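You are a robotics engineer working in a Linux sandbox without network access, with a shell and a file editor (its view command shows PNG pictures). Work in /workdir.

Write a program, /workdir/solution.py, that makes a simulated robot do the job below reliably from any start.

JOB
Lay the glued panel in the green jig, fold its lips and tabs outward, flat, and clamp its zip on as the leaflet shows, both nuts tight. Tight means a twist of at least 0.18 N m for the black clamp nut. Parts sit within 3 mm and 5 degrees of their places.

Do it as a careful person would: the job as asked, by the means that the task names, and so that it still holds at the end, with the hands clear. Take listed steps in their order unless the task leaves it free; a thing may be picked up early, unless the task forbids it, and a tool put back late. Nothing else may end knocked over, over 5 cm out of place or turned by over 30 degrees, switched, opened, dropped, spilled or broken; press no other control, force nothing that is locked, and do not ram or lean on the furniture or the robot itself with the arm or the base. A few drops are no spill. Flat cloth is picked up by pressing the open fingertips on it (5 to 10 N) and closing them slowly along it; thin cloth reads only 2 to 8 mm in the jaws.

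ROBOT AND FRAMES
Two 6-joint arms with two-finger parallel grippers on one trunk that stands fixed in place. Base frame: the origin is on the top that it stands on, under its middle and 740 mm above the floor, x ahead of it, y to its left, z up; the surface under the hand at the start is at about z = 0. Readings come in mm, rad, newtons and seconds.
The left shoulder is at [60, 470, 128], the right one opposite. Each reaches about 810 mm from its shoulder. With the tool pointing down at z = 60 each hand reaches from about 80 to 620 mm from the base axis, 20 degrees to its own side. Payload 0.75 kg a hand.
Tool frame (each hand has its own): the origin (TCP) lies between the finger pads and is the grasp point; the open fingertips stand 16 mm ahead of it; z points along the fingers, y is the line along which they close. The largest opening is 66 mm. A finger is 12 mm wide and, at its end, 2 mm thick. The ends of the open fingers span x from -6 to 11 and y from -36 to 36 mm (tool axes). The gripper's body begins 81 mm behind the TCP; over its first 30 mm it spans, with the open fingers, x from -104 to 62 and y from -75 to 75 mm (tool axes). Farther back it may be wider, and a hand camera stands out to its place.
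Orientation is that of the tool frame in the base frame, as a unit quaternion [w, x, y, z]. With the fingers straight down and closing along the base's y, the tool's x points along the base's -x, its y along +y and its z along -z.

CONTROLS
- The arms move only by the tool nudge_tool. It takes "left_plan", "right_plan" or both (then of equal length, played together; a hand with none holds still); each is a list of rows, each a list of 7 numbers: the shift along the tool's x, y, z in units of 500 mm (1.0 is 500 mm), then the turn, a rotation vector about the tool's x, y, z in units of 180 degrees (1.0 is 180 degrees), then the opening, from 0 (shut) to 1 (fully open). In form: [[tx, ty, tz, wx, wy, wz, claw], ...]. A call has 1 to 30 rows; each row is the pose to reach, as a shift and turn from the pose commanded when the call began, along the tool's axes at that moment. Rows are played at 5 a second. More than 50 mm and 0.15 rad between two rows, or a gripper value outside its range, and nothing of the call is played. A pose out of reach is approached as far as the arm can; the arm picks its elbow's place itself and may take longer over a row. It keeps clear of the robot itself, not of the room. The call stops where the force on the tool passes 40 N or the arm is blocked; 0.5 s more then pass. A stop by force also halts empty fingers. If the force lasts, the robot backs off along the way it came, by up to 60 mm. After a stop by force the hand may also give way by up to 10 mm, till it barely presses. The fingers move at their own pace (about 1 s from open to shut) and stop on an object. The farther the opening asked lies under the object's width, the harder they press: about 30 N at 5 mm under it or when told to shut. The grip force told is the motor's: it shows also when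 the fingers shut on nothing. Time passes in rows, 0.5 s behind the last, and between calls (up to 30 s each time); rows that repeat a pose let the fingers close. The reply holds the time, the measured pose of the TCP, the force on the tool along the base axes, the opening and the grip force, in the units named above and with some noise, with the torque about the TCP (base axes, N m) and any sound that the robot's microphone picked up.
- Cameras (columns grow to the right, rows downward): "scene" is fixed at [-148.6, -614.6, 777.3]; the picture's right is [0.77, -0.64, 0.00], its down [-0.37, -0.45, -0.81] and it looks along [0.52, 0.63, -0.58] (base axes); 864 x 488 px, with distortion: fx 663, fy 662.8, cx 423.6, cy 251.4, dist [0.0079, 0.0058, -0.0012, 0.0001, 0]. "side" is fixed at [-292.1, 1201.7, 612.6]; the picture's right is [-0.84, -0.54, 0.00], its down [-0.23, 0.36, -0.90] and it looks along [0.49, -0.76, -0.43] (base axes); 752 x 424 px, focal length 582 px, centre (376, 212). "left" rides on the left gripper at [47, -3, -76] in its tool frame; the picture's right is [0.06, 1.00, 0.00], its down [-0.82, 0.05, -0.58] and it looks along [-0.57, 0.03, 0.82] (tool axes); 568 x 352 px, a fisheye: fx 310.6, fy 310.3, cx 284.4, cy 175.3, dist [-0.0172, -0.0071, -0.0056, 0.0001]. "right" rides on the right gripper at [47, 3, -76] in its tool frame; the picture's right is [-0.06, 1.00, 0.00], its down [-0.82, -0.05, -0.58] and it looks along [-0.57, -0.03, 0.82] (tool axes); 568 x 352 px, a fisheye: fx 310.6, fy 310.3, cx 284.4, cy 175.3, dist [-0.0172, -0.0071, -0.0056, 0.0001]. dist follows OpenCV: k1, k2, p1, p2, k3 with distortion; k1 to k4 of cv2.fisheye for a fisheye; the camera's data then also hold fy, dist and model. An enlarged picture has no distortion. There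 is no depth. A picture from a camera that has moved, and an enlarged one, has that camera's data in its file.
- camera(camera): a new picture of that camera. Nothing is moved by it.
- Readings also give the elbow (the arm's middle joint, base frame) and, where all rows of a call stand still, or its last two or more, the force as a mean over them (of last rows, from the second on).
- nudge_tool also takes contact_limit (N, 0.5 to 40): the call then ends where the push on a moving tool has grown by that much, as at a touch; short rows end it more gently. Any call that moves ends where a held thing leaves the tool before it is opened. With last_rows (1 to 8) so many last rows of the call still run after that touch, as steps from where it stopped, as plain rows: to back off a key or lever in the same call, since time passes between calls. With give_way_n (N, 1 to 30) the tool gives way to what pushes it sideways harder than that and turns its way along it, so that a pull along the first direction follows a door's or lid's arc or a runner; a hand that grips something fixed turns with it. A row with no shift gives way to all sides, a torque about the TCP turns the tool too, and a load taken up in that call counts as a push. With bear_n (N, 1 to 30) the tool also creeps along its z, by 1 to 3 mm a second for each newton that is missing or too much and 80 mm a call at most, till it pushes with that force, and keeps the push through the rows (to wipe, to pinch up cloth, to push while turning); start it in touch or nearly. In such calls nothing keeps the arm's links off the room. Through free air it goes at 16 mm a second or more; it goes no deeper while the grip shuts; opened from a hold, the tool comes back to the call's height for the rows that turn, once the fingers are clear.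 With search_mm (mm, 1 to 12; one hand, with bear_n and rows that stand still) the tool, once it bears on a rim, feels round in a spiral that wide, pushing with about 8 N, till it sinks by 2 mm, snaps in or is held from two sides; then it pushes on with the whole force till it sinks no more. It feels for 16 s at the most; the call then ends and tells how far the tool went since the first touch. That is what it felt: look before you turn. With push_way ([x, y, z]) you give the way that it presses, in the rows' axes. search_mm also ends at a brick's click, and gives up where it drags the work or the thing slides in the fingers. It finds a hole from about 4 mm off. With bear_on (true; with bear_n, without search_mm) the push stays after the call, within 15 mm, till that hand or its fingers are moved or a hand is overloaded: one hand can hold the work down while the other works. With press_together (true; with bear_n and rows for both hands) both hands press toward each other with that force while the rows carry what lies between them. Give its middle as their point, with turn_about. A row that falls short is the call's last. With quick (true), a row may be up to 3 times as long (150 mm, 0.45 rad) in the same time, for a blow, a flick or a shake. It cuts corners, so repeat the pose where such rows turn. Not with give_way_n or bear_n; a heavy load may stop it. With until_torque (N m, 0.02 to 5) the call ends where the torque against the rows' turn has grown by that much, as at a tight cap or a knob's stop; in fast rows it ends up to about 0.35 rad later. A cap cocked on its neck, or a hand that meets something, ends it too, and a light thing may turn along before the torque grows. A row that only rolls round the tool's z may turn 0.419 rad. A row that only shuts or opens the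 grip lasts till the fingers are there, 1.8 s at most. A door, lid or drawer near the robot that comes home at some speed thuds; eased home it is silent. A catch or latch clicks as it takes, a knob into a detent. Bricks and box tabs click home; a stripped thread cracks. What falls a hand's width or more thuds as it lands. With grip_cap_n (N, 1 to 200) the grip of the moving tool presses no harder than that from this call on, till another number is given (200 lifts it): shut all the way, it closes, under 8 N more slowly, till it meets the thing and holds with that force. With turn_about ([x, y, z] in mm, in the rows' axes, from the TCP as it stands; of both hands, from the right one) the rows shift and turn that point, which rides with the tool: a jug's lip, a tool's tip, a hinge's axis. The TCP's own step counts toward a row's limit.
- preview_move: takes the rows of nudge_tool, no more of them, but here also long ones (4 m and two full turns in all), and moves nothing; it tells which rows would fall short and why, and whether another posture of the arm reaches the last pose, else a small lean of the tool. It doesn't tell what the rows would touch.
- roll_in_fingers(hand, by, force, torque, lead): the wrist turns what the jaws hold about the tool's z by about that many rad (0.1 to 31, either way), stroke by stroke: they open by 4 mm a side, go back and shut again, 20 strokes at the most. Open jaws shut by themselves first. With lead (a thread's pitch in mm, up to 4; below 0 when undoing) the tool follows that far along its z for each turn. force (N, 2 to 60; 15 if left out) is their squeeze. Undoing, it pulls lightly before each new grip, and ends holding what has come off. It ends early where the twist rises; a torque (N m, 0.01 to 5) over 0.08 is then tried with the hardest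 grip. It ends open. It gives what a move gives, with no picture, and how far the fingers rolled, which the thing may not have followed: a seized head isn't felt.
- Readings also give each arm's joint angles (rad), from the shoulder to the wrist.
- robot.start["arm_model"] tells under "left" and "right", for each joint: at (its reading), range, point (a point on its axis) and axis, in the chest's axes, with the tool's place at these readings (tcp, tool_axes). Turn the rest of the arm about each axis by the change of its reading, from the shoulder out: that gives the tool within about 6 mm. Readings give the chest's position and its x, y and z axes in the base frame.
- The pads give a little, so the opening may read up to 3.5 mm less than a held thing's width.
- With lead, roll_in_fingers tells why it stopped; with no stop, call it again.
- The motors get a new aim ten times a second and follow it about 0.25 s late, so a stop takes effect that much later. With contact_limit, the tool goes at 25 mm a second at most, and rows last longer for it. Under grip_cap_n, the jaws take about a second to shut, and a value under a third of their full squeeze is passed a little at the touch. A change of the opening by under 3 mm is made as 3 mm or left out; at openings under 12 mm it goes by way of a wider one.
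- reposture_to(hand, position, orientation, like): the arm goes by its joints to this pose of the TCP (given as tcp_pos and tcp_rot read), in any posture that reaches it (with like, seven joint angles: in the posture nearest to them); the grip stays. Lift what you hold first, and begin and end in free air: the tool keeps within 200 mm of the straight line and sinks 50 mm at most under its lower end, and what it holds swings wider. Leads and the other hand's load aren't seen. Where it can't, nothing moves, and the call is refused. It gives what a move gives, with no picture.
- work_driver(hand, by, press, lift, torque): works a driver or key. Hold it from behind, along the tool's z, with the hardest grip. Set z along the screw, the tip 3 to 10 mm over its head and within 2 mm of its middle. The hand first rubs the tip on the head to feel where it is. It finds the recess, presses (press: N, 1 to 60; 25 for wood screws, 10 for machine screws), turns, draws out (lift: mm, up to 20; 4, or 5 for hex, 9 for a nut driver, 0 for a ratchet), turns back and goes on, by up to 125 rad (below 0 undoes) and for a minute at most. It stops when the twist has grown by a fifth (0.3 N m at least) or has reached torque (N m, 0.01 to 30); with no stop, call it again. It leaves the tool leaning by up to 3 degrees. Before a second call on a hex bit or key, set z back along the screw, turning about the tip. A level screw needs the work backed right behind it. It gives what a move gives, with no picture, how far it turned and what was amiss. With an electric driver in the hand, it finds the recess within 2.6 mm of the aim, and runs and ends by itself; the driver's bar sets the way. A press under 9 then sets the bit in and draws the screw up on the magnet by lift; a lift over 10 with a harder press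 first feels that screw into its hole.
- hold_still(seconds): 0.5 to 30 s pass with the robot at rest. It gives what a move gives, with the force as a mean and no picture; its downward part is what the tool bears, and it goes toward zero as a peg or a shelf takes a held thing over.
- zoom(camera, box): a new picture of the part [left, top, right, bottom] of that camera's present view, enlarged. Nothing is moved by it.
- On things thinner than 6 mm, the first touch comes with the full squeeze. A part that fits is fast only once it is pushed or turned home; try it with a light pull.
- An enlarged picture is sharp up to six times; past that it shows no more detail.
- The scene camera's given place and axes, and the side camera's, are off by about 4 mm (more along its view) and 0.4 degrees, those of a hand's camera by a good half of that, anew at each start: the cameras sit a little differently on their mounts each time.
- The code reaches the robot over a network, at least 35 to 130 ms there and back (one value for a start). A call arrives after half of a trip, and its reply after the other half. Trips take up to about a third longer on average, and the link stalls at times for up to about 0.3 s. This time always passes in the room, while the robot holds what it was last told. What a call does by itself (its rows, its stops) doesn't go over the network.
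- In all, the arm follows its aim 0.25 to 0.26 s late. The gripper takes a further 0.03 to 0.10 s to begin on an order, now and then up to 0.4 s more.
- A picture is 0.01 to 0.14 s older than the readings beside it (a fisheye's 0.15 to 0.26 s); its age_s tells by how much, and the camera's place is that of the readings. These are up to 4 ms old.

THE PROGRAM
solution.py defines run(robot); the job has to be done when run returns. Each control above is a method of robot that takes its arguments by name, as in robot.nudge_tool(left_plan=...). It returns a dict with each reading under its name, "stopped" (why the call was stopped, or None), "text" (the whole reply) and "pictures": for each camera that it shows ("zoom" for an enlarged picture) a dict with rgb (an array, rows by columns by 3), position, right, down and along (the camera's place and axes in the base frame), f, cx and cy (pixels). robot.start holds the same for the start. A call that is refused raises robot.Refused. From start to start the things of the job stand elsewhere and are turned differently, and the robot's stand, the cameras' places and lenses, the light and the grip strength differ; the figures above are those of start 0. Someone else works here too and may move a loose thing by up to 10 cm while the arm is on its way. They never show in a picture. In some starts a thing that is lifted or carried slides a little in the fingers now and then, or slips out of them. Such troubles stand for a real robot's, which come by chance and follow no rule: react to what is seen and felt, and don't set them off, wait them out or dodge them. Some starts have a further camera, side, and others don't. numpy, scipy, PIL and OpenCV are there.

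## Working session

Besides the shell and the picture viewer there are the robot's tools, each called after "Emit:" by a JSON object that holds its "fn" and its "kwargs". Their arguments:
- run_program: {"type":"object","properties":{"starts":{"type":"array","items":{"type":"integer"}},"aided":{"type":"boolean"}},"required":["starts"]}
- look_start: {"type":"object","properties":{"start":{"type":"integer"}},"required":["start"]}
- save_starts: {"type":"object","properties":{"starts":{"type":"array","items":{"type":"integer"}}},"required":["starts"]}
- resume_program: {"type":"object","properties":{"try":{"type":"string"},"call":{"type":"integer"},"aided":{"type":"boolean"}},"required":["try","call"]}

Start 0 reads:
t: 0.0
left_tcp_pos: [296.9, 358.1, 281.9]
left_tcp_rot: [-0.004, 0.0, 1.0, 0.001]
left_contact_force: [-0.6, 0.4, -0.1]
left_wrist_torque: [0.0, -0.01, -0.01]
left_gripper_width: 66.1
left_grip_force: 0.1
left_joint angles: [0.44, -0.3, 0.0, 1.707, 0.002, 1.745, 0.44]
left_elbow: [31.2, 484.1, 432.0]
right_tcp_pos: [396.0, -469.9, 204.4]
right_tcp_rot: [-0.005, -0.002, 1.0, -0.001]
right_contact_force: [0.7, -0.3, 0.5]
right_wrist_torque: [0.0, 0.02, 0.0]
right_gripper_width: 66.1
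right_grip_force: 0.1
right_joint angles: [0.002, -0.068, 0.0, 1.728, -0.002, 1.491, -0.003]
right_elbow: [98.9, -470.0, 431.0]
chest position: [-0.0, 0.2, 127.9]
chest axes: [[1.0, 0.0, 0.0], [0.0, 1.0, 0.0], [0.0, 0.0, 1.0]]
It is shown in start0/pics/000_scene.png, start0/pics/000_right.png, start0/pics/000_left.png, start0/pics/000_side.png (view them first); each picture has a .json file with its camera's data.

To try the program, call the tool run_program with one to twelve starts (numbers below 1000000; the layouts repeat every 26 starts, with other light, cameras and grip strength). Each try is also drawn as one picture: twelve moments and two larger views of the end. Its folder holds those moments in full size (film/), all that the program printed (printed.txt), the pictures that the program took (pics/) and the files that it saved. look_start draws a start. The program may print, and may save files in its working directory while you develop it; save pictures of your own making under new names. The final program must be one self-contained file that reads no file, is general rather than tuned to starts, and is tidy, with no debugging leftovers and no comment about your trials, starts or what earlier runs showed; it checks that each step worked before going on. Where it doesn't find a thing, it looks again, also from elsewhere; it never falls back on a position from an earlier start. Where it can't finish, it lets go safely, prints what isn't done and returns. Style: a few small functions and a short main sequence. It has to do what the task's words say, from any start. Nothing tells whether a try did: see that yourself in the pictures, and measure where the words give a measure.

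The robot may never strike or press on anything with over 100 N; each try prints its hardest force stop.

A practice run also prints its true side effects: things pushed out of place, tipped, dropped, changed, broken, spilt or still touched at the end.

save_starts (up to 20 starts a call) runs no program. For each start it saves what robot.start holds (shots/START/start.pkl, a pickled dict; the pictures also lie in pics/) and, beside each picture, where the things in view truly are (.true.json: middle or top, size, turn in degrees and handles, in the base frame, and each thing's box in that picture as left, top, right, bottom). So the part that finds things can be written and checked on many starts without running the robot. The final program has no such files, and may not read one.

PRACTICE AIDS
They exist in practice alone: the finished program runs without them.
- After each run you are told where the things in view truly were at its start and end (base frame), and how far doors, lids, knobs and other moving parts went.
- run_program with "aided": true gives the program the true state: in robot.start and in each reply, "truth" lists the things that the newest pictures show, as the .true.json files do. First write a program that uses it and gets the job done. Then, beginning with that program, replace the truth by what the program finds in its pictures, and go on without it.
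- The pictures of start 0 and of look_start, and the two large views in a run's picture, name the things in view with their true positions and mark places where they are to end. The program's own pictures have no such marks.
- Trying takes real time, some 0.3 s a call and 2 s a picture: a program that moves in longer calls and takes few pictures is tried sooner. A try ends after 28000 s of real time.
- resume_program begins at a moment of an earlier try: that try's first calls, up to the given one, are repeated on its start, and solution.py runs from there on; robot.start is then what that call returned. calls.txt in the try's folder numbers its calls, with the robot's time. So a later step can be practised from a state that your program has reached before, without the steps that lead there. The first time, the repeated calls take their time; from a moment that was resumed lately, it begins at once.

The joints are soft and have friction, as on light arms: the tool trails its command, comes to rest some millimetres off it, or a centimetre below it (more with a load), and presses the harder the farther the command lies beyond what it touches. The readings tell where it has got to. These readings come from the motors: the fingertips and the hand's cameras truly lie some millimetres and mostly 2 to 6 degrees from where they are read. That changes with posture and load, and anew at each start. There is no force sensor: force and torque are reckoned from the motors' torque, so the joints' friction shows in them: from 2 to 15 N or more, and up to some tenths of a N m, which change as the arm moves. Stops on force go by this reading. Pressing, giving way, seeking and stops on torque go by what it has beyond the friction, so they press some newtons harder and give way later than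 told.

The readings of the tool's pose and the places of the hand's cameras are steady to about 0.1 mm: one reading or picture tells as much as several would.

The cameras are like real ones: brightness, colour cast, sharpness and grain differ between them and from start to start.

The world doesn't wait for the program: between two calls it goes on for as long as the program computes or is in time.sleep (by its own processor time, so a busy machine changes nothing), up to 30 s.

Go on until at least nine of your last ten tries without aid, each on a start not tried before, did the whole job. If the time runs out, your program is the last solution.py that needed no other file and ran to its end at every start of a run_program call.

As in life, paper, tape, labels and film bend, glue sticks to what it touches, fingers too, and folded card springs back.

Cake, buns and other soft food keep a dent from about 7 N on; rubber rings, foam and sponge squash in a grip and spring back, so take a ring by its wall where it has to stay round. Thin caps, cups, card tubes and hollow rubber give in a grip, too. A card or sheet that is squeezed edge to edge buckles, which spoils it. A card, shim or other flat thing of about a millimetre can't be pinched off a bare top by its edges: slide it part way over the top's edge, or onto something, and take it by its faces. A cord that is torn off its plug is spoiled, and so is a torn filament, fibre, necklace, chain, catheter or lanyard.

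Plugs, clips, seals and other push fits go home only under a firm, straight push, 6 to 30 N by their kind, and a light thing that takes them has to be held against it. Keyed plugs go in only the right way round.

```bash
cd /workdir; ls -laR . | head -50; nproc; free -g; python3 --version
```

```text
.:
total 16
drwxr-xr-x  4 agent agent 4096 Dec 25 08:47 .
drwxr-xr-x 22 root  root  4096 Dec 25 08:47 ..
drwxr-xr-x  2 agent agent 4096 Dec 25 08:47 pics
drwxr-xr-x  3 agent agent 4096 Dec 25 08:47 start0

./pics:
total 8
drwxr-xr-x 2 agent agent 4096 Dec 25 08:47 .
drwxr-xr-x 4 agent agent 4096 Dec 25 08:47 ..

./start0:
total 12
drwxr-xr-x 3 agent agent 4096 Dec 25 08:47 .
drwxr-xr-x 4 agent agent 4096 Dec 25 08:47 ..
drwxr-xr-x 2 agent agent 4096 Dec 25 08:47 pics

./start0/pics:
total 1572
drwxr-xr-x 2 agent agent   4096 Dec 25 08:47 .
drwxr-xr-x 3 agent agent   4096 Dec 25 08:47 ..
-rw-r--r-- 1 agent agent    273 Jan  1  1970 000_left.json
-rw-r--r-- 1 agent agent 296300 Jan  1  1970 000_left.png
-rw-r--r-- 1 agent agent    274 Jan  1  1970 000_right.json
-rw-r--r-- 1 agent agent 243355 Jan  1  1970 000_right.png
-rw-r--r-- 1 agent agent    274 Jan  1  1970 000_scene.json
-rw-r--r-- 1 agent agent 609058 Jan  1  1970 000_scene.png
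-rw-r--r-- 1 agent agent    198 Jan  1  1970 000_side.json
-rw-r--r-- 1 agent agent 428161 Jan  1  1970 000_side.png
2
               total        used        free      shared  buff/cache   available
Mem:               3           0           3           0           0           3
Swap:              0           0           0
Python 3.13.15
```

View /workdir/start0/pics/000_scene.png

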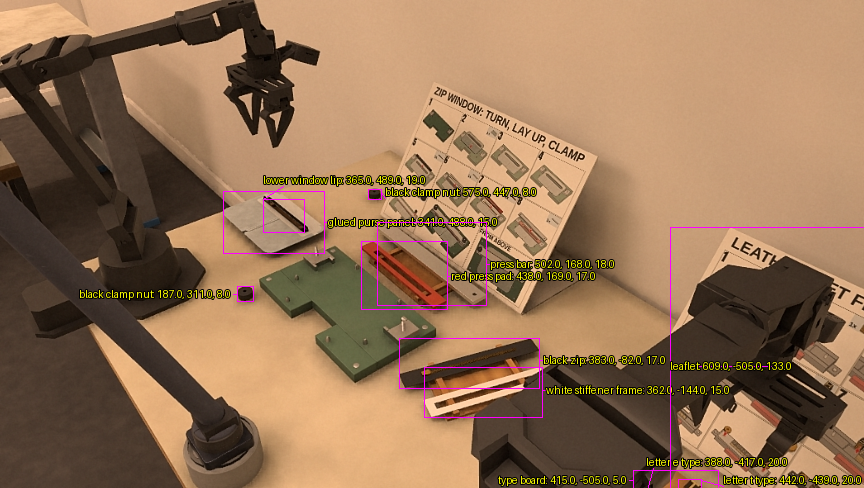

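View /workdir/start0/pics/000_right.png

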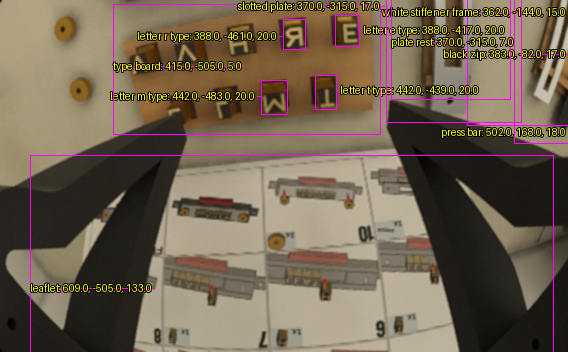

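View /workdir/start0/pics/000_left.png

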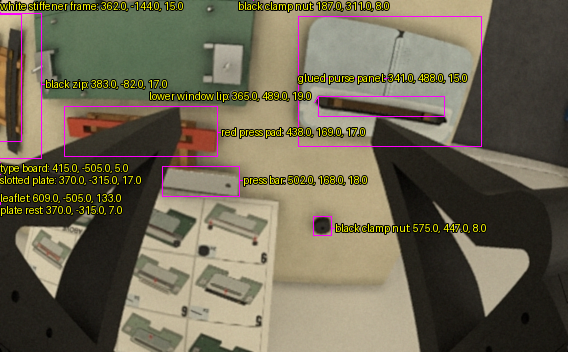

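View /workdir/start0/pics/000_side.png

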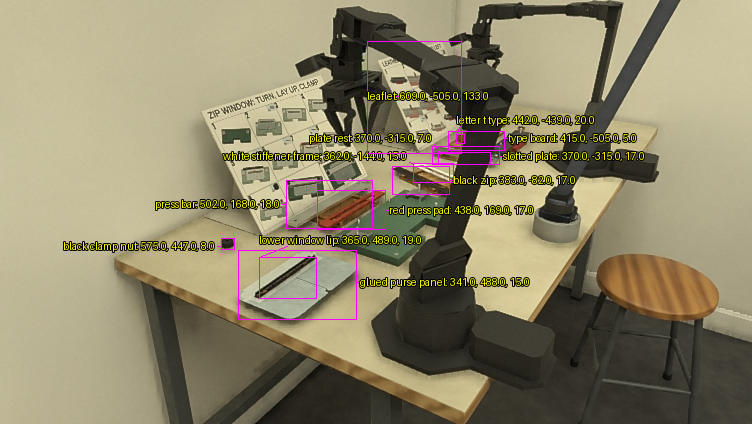

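```bash
cd /workdir; cat start0/pics/*.json; pip list 2>/dev/null; cat > solution.py <<'EOF'
import numpy as np, pickle
def run(robot):
    s = robot.start
    for k,v in s.items():
        if k!='pictures': print(k, v)
    print(s['pictures'].keys())
    for box in [[380,80,600,320],[410,80,510,180],[480,110,600,220],[385,140,485,240],[450,170,570,280],[375,190,475,290],[440,220,560,320],[250,230,450,390],[210,180,330,260],[350,220,500,320],[390,330,550,425]]:
        r = robot.zoom(camera='scene', box=box)
        print(r['text'])
        print({k:(v if k!='rgb' else v.shape) for k,v in r['pictures']['zoom'].items()})
    print(r.keys())
EOF
```

```text
{"position": [250.7, 354.3, 359.0], "right": [-0.0583, 0.9983, 0.0023], "down": [0.8209, 0.0467, 0.5692], "along": [0.5681, 0.0352, -0.8221], "f": 310.6, "cx": 284.4, "cy": 175.3, "fy": 310.3, "dist": [-0.0172, -0.0071, -0.0056, 0.0001], "model": "fisheye", "age_s": 0.217}{"position": [350.0, -467.5, 280.9], "right": [0.0573, 0.9983, -0.003], "down": [0.8222, -0.0455, 0.5674], "along": [0.5663, -0.035, -0.8234], "f": 310.6, "cx": 284.4, "cy": 175.3, "fy": 310.3, "dist": [-0.0172, -0.0071, -0.0056, 0.0001], "model": "fisheye", "age_s": 0.186}{"position": [-148.6, -614.6, 777.3], "right": [0.7703, -0.6376, 0.0], "down": [-0.3724, -0.4499, -0.8117], "along": [0.5176, 0.6253, -0.584], "f": 663.0, "cx": 423.6, "cy": 251.4, "fy": 662.8, "dist": [0.0079, 0.0058, -0.0012, 0.0001, 0], "model": "radial", "age_s": 0.124}{"position": [-292.1, 1201.7, 612.6], "right": [-0.8403, -0.5421, 0.0], "down": [-0.2345, 0.3635, -0.9016], "along": [0.4887, -0.7576, -0.4326], "f": 582.5, "cx": 376.0, "cy": 212.0, "age_s": 0.092}
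```

Emit:
{"fn": "run_program", "kwargs": {"starts": [0], "aided": true}}

```text
start 0: the program ran to its end; ended at 1 s after 11 calls; force stops 0; side effects: none; picture: runs/001_start0/film.png
truly, at the start (base frame, mm): glued purse panel middle [341.0, 488.0, 15.0], turned -89.0 degrees; black zip middle [383.0, -82.0, 17.0], turned -19.0 degrees; white stiffener frame middle [362.0, -144.0, 15.0], turned -19.0 degrees; red press pad middle [438.0, 169.0, 17.0], turned -92.0 degrees; press bar middle [502.0, 168.0, 18.0], turned -92.0 degrees; black clamp nut middle [187.0, 311.0, 8.0], turned 86.0 degrees; black clamp nut middle [575.0, 447.0, 8.0], turned 150.0 degrees; letter r type middle [388.0, -461.0, 20.0], turned 90.0 degrees; letter m type middle [442.0, -483.0, 20.0], turned -90.0 degrees; letter e type middle [388.0, -417.0, 20.0], turned -90.0 degrees; letter t type middle [442.0, -439.0, 20.0], turned -90.0 degrees; type board middle [415.0, -505.0, 5.0], turned -90.0 degrees; leaflet middle [609.0, -505.0, 133.0], turned -90.0 degrees; slotted plate middle [370.0, -315.0, 17.0], turned 0.0 degrees; plate rest middle [370.0, -315.0, 7.0], turned -90.0 degrees; lower window lip middle [365.0, 489.0, 19.0], turned to 68.0 degrees (shut 0.0, open 110.0)
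truly, at the end (base frame, mm): glued purse panel middle [341.0, 488.0, 15.0], turned -89.0 degrees; black zip middle [383.0, -82.0, 17.0], turned -19.0 degrees; white stiffener frame middle [362.0, -144.0, 15.0], turned -19.0 degrees; red press pad middle [438.0, 169.0, 17.0], turned -92.0 degrees; press bar middle [502.0, 168.0, 18.0], turned -92.0 degrees; black clamp nut middle [187.0, 311.0, 8.0], turned 86.0 degrees; black clamp nut middle [575.0, 447.0, 8.0], turned 150.0 degrees; letter r type middle [388.0, -461.0, 20.0], turned 90.0 degrees; letter m type middle [442.0, -483.0, 20.0], turned -90.0 degrees; letter e type middle [388.0, -417.0, 20.0], turned -90.0 degrees; letter t type middle [442.0, -439.0, 20.0], turned -90.0 degrees; type board middle [415.0, -505.0, 5.0], turned -90.0 degrees; leaflet middle [609.0, -505.0, 133.0], turned -90.0 degrees; slotted plate middle [370.0, -315.0, 17.0], turned 0.0 degrees; plate rest middle [370.0, -315.0, 7.0], turned -90.0 degrees; lower window lip middle [365.0, 489.0, 19.0], turned to 68.0 degrees (shut 0.0, open 110.0)
truly, parts that move: lower window lip turns from 0 (shut) to 110 (open) degrees: 68 at the start, 68 to 68 on the way, 68 at the end; second end tab turns from 0 (shut) to 110 (open) degrees: 68 at the start, 68 to 68 on the way, 68 at the end
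, cx and cy of its own
{'position': array([-148.6, -614.6,  777.3]), 'right': array([ 0.7703, -0.6376,  0.    ]), 'down': array([-0.3724, -0.4499, -0.8117]), 'along': array([ 0.5176,  0.6253, -0.584 ]), 'f': 3225.7, 'cx': 376.5, 'cy': 541.7, 'age_s': 0.11, 'rgb': (486, 864, 3)}
4.42 times; it has an f, cx and cy of its own
{'position': array([-148.6, -614.6,  777.3]), 'right': array([ 0.7703, -0.6376,  0.    ]), 'down': array([-0.3724, -0.4499, -0.8117]), 'along': array([ 0.5176,  0.6253, -0.584 ]), 'f': 2930.5, 'cx': 50.1, 'cy': 359.7, 'age_s': 0.123, 'rgb': (486, 864, 3)}
4.86 times; it has an f, cx and cy of its own
{'position': array([-148.6, -614.6,  777.3]), 'right': array([ 0.7703, -0.6376,  0.    ]), 'down': array([-0.3724, -0.4499, -0.8117]), 'along': array([ 0.5176,  0.6253, -0.584 ]), 'f': 3223.0, 'cx': 425.1, 'cy': 298.5, 'age_s': 0.103, 'rgb': (486, 864, 3)}
4.86 times; it has an f, cx and cy of its own
{'position': array([-148.6, -614.6,  777.3]), 'right': array([ 0.7703, -0.6376,  0.    ]), 'down': array([-0.3724, -0.4499, -0.8117]), 'along': array([ 0.5176,  0.6253, -0.584 ]), 'f': 3223.0, 'cx': 60.5, 'cy': 152.4, 'age_s': 0.116, 'rgb': (486, 864, 3)}
3.04 times; it has an f, cx and cy of its own
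{'position': array([-148.6, -614.6,  777.3]), 'right': array([ 0.7703, -0.6376,  0.    ]), 'down': array([-0.3724, -0.4499, -0.8117]), 'along': array([ 0.5176,  0.6253, -0.584 ]), 'f': 2014.6, 'cx': 655.4, 'cy': 64.9, 'age_s': 0.096, 'rgb': (486, 864, 3)}
6.08 times; it has an f, cx and cy of its own
{'position': array([-148.6, -614.6,  777.3]), 'right': array([ 0.7703, -0.6376,  0.    ]), 'down': array([-0.3724, -0.4499, -0.8117]), 'along': array([ 0.5176,  0.6253, -0.584 ]), 'f': 4031.3, 'cx': 1365.0, 'cy': 433.6, 'age_s': 0.119, 'rgb': (486, 864, 3)}
4.86 times; it has an f, cx and cy of its own
{'position': array([-148.6, -614.6,  777.3]), 'right': array([ 0.7703, -0.6376,  0.    ]), 'down': array([-0.3724, -0.4499, -0.8117]), 'along': array([ 0.5176,  0.6253, -0.584 ]), 'f': 3223.0, 'cx': 425.3, 'cy': 152.4, 'age_s': 0.109, 'rgb': (486, 864, 3)}
5.12 times; it has an f, cx and cy of its own
{'position': array([-148.6, -614.6,  777.3]), 'right': array([ 0.7703, -0.6376,  0.    ]), 'down': array([-0.3724, -0.4499, -0.8117]), 'along': array([ 0.5176,  0.6253, -0.584 ]), 'f': 3393.8, 'cx': 194.4, 'cy': -402.8, 'age_s': 0.122, 'rgb': (486, 864, 3)}
dict_keys(['stopped', 'text', '5.12 times; it has an f, cx and cy of its own', 'truth', 'pictures'])
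```

Emit:
{"fn": "save_starts", "kwargs": {"starts": [0,1,2,3,4,5,6,7,8,9,10,11,12]}}

```text
shots/0: start.pkl, pics/000_scene.true.json, pics/000_right.true.json, pics/000_left.true.json, pics/000_side.true.json
shots/1: start.pkl, pics/000_scene.true.json, pics/000_right.true.json, pics/000_left.true.json, pics/000_side.true.json
shots/2: start.pkl, pics/000_scene.true.json, pics/000_right.true.json, pics/000_left.true.json, pics/000_side.true.json
shots/3: start.pkl, pics/000_scene.true.json, pics/000_right.true.json, pics/000_left.true.json, pics/000_side.true.json
shots/4: start.pkl, pics/000_scene.true.json, pics/000_right.true.json, pics/000_left.true.json, pics/000_side.true.json
shots/5: start.pkl, pics/000_scene.true.json, pics/000_right.true.json, pics/000_left.true.json, pics/000_side.true.json
shots/6: start.pkl, pics/000_scene.true.json, pics/000_right.true.json, pics/000_left.true.json, pics/000_side.true.json
shots/7: start.pkl, pics/000_scene.true.json, pics/000_right.true.json, pics/000_left.true.json, pics/000_side.true.json
shots/8: start.pkl, pics/000_scene.true.json, pics/000_right.true.json, pics/000_left.true.json, pics/000_side.true.json
shots/9: start.pkl, pics/000_scene.true.json, pics/000_right.true.json, pics/000_left.true.json, pics/000_side.true.json
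shots/10: start.pkl, pics/000_scene.true.json, pics/000_right.true.json, pics/000_left.true.json, pics/000_side.true.json
shots/11: start.pkl, pics/000_scene.true.json, pics/000_right.true.json, pics/000_left.true.json, pics/000_side.true.json
shots/12: start.pkl, pics/000_scene.true.json, pics/000_right.true.json, pics/000_left.true.json, pics/000_side.true.json
```

```bash
cd /workdir; ls -R runs/001_start0; cat runs/001_start0/printed.txt | head -60; cat shots/0/pics/000_scene.true.json; python3 -c "
import cv2, scipy, numpy, PIL; print(cv2.__version__, scipy.__version__, numpy.__version__, PIL.__version__)
import matplotlib"
```

```text
runs/001_start0:
calls.txt
film
film.png
pics
printed.txt
solution.py

runs/001_start0/film:
00_0s.png
01_0s.png
02_0s.png
03_0s.png
04_0s.png
05_0s.png
06_1s.png
07_1s.png
08_1s.png
09_1s.png
10_1s.png
11_1s.png

runs/001_start0/pics:
000_left.json
000_left.png
000_right.json
000_right.png
000_scene.json
000_scene.png
000_side.json
000_side.png
001_zoom.json
001_zoom.png
002_zoom.json
002_zoom.png
003_zoom.json
003_zoom.png
004_zoom.json
004_zoom.png
005_zoom.json
005_zoom.png
006_zoom.json
006_zoom.png
007_zoom.json
007_zoom.png
008_zoom.json
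008_zoom.png
009_zoom.json
009_zoom.png
010_zoom.json
010_zoom.png
011_zoom.json
011_zoom.png
stopped None
text t: 0.0
left_tcp_pos: [296.9, 358.1, 281.9]
left_tcp_rot: [-0.004, 0.0, 1.0, 0.001]
left_contact_force: [-0.6, 0.4, -0.1]
left_wrist_torque: [0.0, -0.01, -0.01]
left_gripper_width: 66.1
left_grip_force: 0.1
left_joint angles: [0.44, -0.3, 0.0, 1.707, 0.002, 1.745, 0.44]
left_elbow: [31.2, 484.1, 432.0]
right_tcp_pos: [396.0, -469.9, 204.4]
right_tcp_rot: [-0.005, -0.002, 1.0, -0.001]
right_contact_force: [0.7, -0.3, 0.5]
right_wrist_torque: [0.0, 0.02, 0.0]
right_gripper_width: 66.1
right_grip_force: 0.1
right_joint angles: [0.002, -0.068, 0.0, 1.728, -0.002, 1.491, -0.003]
right_elbow: [98.9, -470.0, 431.0]
chest position: [-0.0, 0.2, 127.9]
chest axes: [[1.0, 0.0, 0.0], [0.0, 1.0, 0.0], [0.0, 0.0, 1.0]]
t 0.0
left_tcp_pos [296.9, 358.1, 281.9]
left_tcp_rot [-0.004, 0.0, 1.0, 0.001]
left_contact_force [-0.6, 0.4, -0.1]
left_wrist_torque [0.0, -0.01, -0.01]
left_gripper_width 66.1
left_grip_force 0.1
left_joint angles [0.44, -0.3, 0.0, 1.707, 0.002, 1.745, 0.44]
left_elbow [31.2, 484.1, 432.0]
right_tcp_pos [396.0, -469.9, 204.4]
right_tcp_rot [-0.005, -0.002, 1.0, -0.001]
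right_contact_force [0.7, -0.3, 0.5]
right_wrist_torque [0.0, 0.02, 0.0]
right_gripper_width 66.1
right_grip_force 0.1
right_joint angles [0.002, -0.068, 0.0, 1.728, -0.002, 1.491, -0.003]
right_elbow [98.9, -470.0, 431.0]
chest position [-0.0, 0.2, 127.9]
chest axes [[1.0, 0.0, 0.0], [0.0, 1.0, 0.0], [0.0, 0.0, 1.0]]
truth [{'name': 'glued purse panel', 'centre': [341.0, 488.0, 15.0], 'size': [210.0, 139.0, 1.0], 'yaw': -89.0, 'tilt': 0, 'foot_top_z': [14.0, 15.0]}, {'name': 'black zip', 'centre': [383.0, -82.0, 17.0], 'size': [232.0, 30.0, 5.0], 'yaw': -19.0, 'tilt': 0, 'foot_top_z': [14.0, 19.0]}, {'name': 'white stiffener frame', 'centre': [362.0, -144.0, 15.0], 'size': [196.0, 34.0, 2.0], 'yaw': -19.0, 'tilt': 0, 'foot_top_z': [14.0, 16.0]}, {'name': 'red press pad', 'centre': [438.0, 169.0, 17.0], 'size': [232.0, 30.0, 6.0], 'yaw': -92.0, 'tilt': 0, 'foot_top_z': [14.0, 20.0]}, {'name': 'press bar', 'centre': [502.0, 168.0, 18.0], 'size': [298.0, 32.0, 8.0], 'yaw': -92.0, 'tilt': 0, 'foot_top_z': [14.0, 22.0]}, {'name': 'black clamp nut', 'centre': [187.0, 311.0, 8.0], 'size': [28.0, 28.0, 15.0], 'yaw': 86.0, 'tilt': 0, 'foot_top_z': [0.0, 15.0]}, {'name': 'black clamp nut', 'centre': [575.0, 447.0, 8.0], 'size': [28.0, 28.0, 15.0], 'yaw': 150.0, 'tilt': 0, 'foot_top_z': [0.0, 15.0]}, {'name': 'letter r type', 'centre': [388.0, -461.0, 20.0], 'size': [15.0, 24.0, 28.0], 'yaw': 90.0, 'tilt': 0, 'foot_top_z': [6.0, 34.0]}, {'name': 'letter m type', 'centre': [442.0, -483.0, 20.0], 'size': [20.0, 24.0, 28.0], 'yaw': -90.0, 'tilt': 0, 'foot_top_z': [6.0, 34.0]}, {'name': 'letter e type', 'centre': [388.0, -417.0, 20.0], 'size': [13.0, 24.0, 28.0], 'yaw': -90.0, 'tilt': 0, 'foot_top_z': [6.0, 34.0]}, {'name': 'letter t type', 'centre': [442.0, -439.0, 20.0], 'size': [14.0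, 24.0, 28.0], 'yaw': -90.0, 'tilt': 0, 'foot_top_z': [6.0, 34.0]}, {'name': 'type board', 'centre': [415.0, -505.0, 5.0], 'size': [224.0, 100.0, 10.0], 'yaw': -90.0, 'tilt': 0, 'foot_top_z': [0.0, 10.0]}, {'name': 'leaflet', 'centre': [609.0, -505.0, 133.0], 'size': [420.0, 193.0, 265.0], 'yaw': -90.0, 'tilt': 0, 'foot_top_z': [0.0, 265.0]}, {'name': 'slotted plate', 'centre': [370.0, -315.0, 17.0], 'size': [200.0, 40.0, 5.0], 'yaw': 0.0, 'tilt': 0, 'foot_top_z': [14.0, 19.0]}, {'name': 'plate rest', 'centre': [370.0, -315.0, 7.0], 'size': [52.0, 150.0, 14.0], 'yaw': -90.0, 'tilt': 0, 'foot_top_z': [0.0, 14.0]}, {'name': 'lower window lip', 'centre': [365.0, 489.0, 19.0], 'moves': 'turns', 'axis': [-0.01, 1.0, 0.0], 'pivot': [366.0, 489.0, 16.0], 'now': 68.0, 'shut_open': [0.0, 110.0]}]
arm_model {'left': {'at': [0.44, -0.30072, 0.0, 1.70623, 0.00227, 1.74498, 0.43912], 'range': [[-3.05433, 3.05433], [-1.81514, 1.22173], [0.0, 0.0], [0.03491, 3.10669], [-3.05433, 3.05433], [-1.8326, 2.19911], [-3.05433, 3.05433]], 'point': [[60.0, 470.0, -48.0], [60.0, 470.0, 0.0], [60.0, 470.0, 0.0], [31.0, 483.6, 304.2], [209.5, 399.6, 337.1], [298.8, 357.6, 353.6], [297.8, 357.8, 248.9]], 'axis': [[0.0, 0.0, -1.0], [0.4259, 0.9048, 0.0], [0.0, 0.0, 0.0], [0.4259, 0.9048, 0.0], [-0.8924, 0.4201, -0.1646], [0.4263, 0.9046, -0.0022], [0.0089, -0.0018, 1.0]], 'slides': [False, False, False, False, False, False, False], 'tcp': [297.1, 358.0, 153.9], 'tool_axes': [[-1.0, 0.0004, 0.0081], [0.0004, 1.0, 0.0018], [-0.0081, 0.0018, -1.0]]}, 'right': {'at': [0.00157, -0.0672, 0.0, 1.72857, -0.00227, 1.49121, -0.00262], 'range': [[-3.05433, 3.05433], [-1.81514, 1.22173], [0.0, 0.0], [0.03491, 3.10669], [-3.05433, 3.05433], [-1.8326, 2.19911], [-3.05433, 3.05433]], 'point': [[60.0, -470.0, -48.0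], [60.0, -470.0, 0.0], [60.0, -470.0, 0.0], [99.3, -469.9, 303.4], [298.4, -469.6, 285.3], [398.0, -469.5, 276.2], [396.9, -469.7, 171.5]], 'axis': [[0.0, 0.0, 1.0], [-0.0016, 1.0, 0.0], [0.0, 0.0, 0.0], [-0.0016, 1.0, 0.0], [0.9959, 0.0016, -0.0904], [-0.0018, 1.0, -0.0023], [-0.011, -0.0023, -0.9999]], 'slides': [False, False, False, False, False, False, False], 'tcp': [395.9, -469.9, 76.5], 'tool_axes': [[-0.9999, -0.0037, 0.0103], [-0.0037, 1.0, -0.0023], [-0.0102, -0.0023, -0.9999]]}}
dict_keys(['scene', 'right', 'left', 'side'])
2.03 times; it has an f, cx and cy of its own
{'position': array([-148.6, -614.6,  777.3]), 'right': array([ 0.7703, -0.6376,  0.    ]), 'down': array([-0.3724, -0.4499, -0.8117]), 'along': array([ 0.5176,  0.6253, -0.584 ]), 'f': 1344.2, 'cx': 297.3, 'cy': 347.0, 'age_s': 0.114, 'rgb': (486, 864, 3)}
4.87 times; it has an f, cx and cy of its own
{'position': array([-148.6, -614.6,  777.3]), 'right': array([ 0.7703, -0.6376,  0.    ]), 'down': array([-0.3724, -0.4499, -0.8117]), 'along': array([ 0.5176,  0.6253, -0.584 ]), 'f': 3228.4, 'cx': 254.9, 'cy': 833.6, 'age_s': 0.094, 'rgb': (486, 864, 3)}
4.42 times; it has an f, cx and cy of its own
{'position': array([-148.6, -614.6,  777.3]), 'right': array([ 0.7703, -0.6376,  0.    ]), 'down': array([-0.3724, -0.4499, -0.8117]), 'along': array([ 0.5176,  0.6253, -0.584 ]), 'f': 2932.6, 'cx': -82.4, 'cy': 624.7, 'age_s': 0.097, 'rgb': (486, 864, 3)}
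4.87 times; it has an f, cx and cy of its own
{'position': array([-148.6, -614.6,  777.3]), 'right': array([ 0.7703, -0.6376,  0.    ]), 'down': array([-0.3724, -0.4499, -0.8117]), 'along': array([ 0.5176,  0.6253, -0.584 ]), 'f': 3225.7, 'cx': 376.5, 'cy': 541.7, 'age_s': 0.11, 'rgb': (486, 864, 3)}
4.42 times; it has an f, cx and cy of its own
{'position': array([-148.6, -614.6,  777.3]), 'right': array([ 0.7703, -0.6376,  0.    ]), 'down': array([-0.3724, -0.4499, -0.8117]), 'along': array([ 0.5176,  0.6253, -0.584 ]), 'f': 2930.5, 'cx': 50.1, 'cy': 359.7, 'age_s': 0.123, 'rgb': (486, 864, 3)}
4.86 times; it has an f, cx and cy of its own
{'position': array([-148.6, -614.6,  777.3]), 'right': array([ 0.7703, -0.6376,  0.    ]), 'down': array([-0.3724, -0.4499, -0.8117]), 'along': array([ 0.5176,  0.6253, -0.584 ]), 'f': 3223.0, 'cx': 425.1, 'cy': 298.5, 'age_s': 0.103, 'rgb': (486, 864, 3)}
4.86 times; it has an f, cx and cy of its own
{'position': array([-148.6, -614.6,  777.3]), 'right': array([ 0.7703, -0.6376,  0.    ]), 'down': array([-0.3724, -0.4499, -0.8117]), 'along': array([ 0.5176,  0.6253, -0.584 ]), 'f': 3223.0, 'cx': 60.5, 'cy': 152.4, 'age_s': 0.116, 'rgb': (486, 864, 3)}
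3.04 times; it has an f, cx and cy of its own
{'position': array([-148.6, -614.6,  777.3]), 'right': array([ 0.7703, -0.6376,  0.    ]), 'down': array([-0.3724, -0.4499, -0.8117]), 'along': array([ 0.5176,  0.6253, -0.584 ]), 'f': 2014.6, 'cx': 655.4, 'cy': 64.9, 'age_s': 0.096, 'rgb': (486, 864, 3)}
6.08 times; it has an f, cx and cy of its own
{'position': array([-148.6, -614.6,  777.3]), 'right': array([ 0.7703, -0.6376,  0.    ]), 'down': array([-0.3724, -0.4499, -0.8117]), 'along': array([ 0.5176,  0.6253, -0.584 ]), 'f': 4031.3, 'cx': 1365.0, 'cy': 433.6, 'age_s': 0.119, 'rgb': (486, 864, 3)}
{"time_s": 0.0, "things": [{"name": "glued purse panel", "centre": [341.0, 488.0, 15.0], "size": [210.0, 139.0, 1.0], "yaw": -89.0, "tilt": 0, "foot_top_z": [14.0, 15.0], "box": [223, 191, 324, 253]}, {"name": "black zip", "centre": [383.0, -82.0, 17.0], "size": [232.0, 30.0, 5.0], "yaw": -19.0, "tilt": 0, "foot_top_z": [14.0, 19.0], "box": [399, 338, 539, 388]}, {"name": "white stiffener frame", "centre": [362.0, -144.0, 15.0], "size": [196.0, 34.0, 2.0], "yaw": -19.0, "tilt": 0, "foot_top_z": [14.0, 16.0], "box": [424, 367, 542, 417]}, {"name": "red press pad", "centre": [438.0, 169.0, 17.0], "size": [232.0, 30.0, 6.0], "yaw": -92.0, "tilt": 0, "foot_top_z": [14.0, 20.0], "box": [361, 241, 447, 309]}, {"name": "press bar", "centre": [502.0, 168.0, 18.0], "size": [298.0, 32.0, 8.0], "yaw": -92.0, "tilt": 0, "foot_top_z": [14.0, 22.0], "box": [377, 222, 486, 305]}, {"name": "black clamp nut", "centre": [187.0, 311.0, 8.0], "size": [28.0, 28.0, 15.0], "yaw": 86.0, "tilt": 0, "foot_top_z": [0.0, 15.0], "box": [237, 286, 253, 301]}, {"name": "black clamp nut", "centre": [575.0, 447.0, 8.0], "size": [28.0, 28.0, 15.0], "yaw": 150.0, "tilt": 0, "foot_top_z": [0.0, 15.0], "box": [368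, 189, 381, 199]}, {"name": "letter r type", "centre": [388.0, -461.0, 20.0], "size": [15.0, 24.0, 28.0], "yaw": 90.0, "tilt": 0, "foot_top_z": [6.0, 34.0]}, {"name": "letter m type", "centre": [442.0, -483.0, 20.0], "size": [20.0, 24.0, 28.0], "yaw": -90.0, "tilt": 0, "foot_top_z": [6.0, 34.0]}, {"name": "letter e type", "centre": [388.0, -417.0, 20.0], "size": [13.0, 24.0, 28.0], "yaw": -90.0, "tilt": 0, "foot_top_z": [6.0, 34.0], "box": [646, 494, 661, 503]}, {"name": "letter t type", "centre": [442.0, -439.0, 20.0], "size": [14.0, 24.0, 28.0], "yaw": -90.0, "tilt": 0, "foot_top_z": [6.0, 34.0], "box": [678, 479, 701, 503]}, {"name": "type board", "centre": [415.0, -505.0, 5.0], "size": [224.0, 100.0, 10.0], "yaw": -90.0, "tilt": 0, "foot_top_z": [0.0, 10.0], "box": [633, 470, 718, 503]}, {"name": "leaflet", "centre": [609.0, -505.0, 133.0], "size": [420.0, 193.0, 265.0], "yaw": -90.0, "tilt": 0, "foot_top_z": [0.0, 265.0], "box": [670, 227, 872, 503]}, {"name": "slotted plate", "centre": [370.0, -315.0, 17.0], "size": [200.0, 40.0, 5.0], "yaw": 0.0, "tilt": 0, "foot_top_z": [14.0, 19.0]}, {"name": "plate rest", "centre": [370.0, -315.0, 7.0], "size": [52.0, 150.0, 14.0], "yaw": -90.0, "tilt": 0, "foot_top_z": [0.0, 14.0]}, {"name": "lower window lip", "centre": [365.0, 489.0, 19.0], "moves": "turns", "axis": [-0.01, 1.0, 0.0], "pivot": [366.0, 489.0, 16.0], "now": 68.0, "shut_open": [0.0, 110.0], "box": [263, 199, 304, 232]}]}4.12.0 1.16.1 2.3.5 12.3.0Traceback (most recent call last):
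  File "<string>", line 3, in <module>
    import matplotlib
ModuleNotFoundError: No module named 'matplotlib'
```

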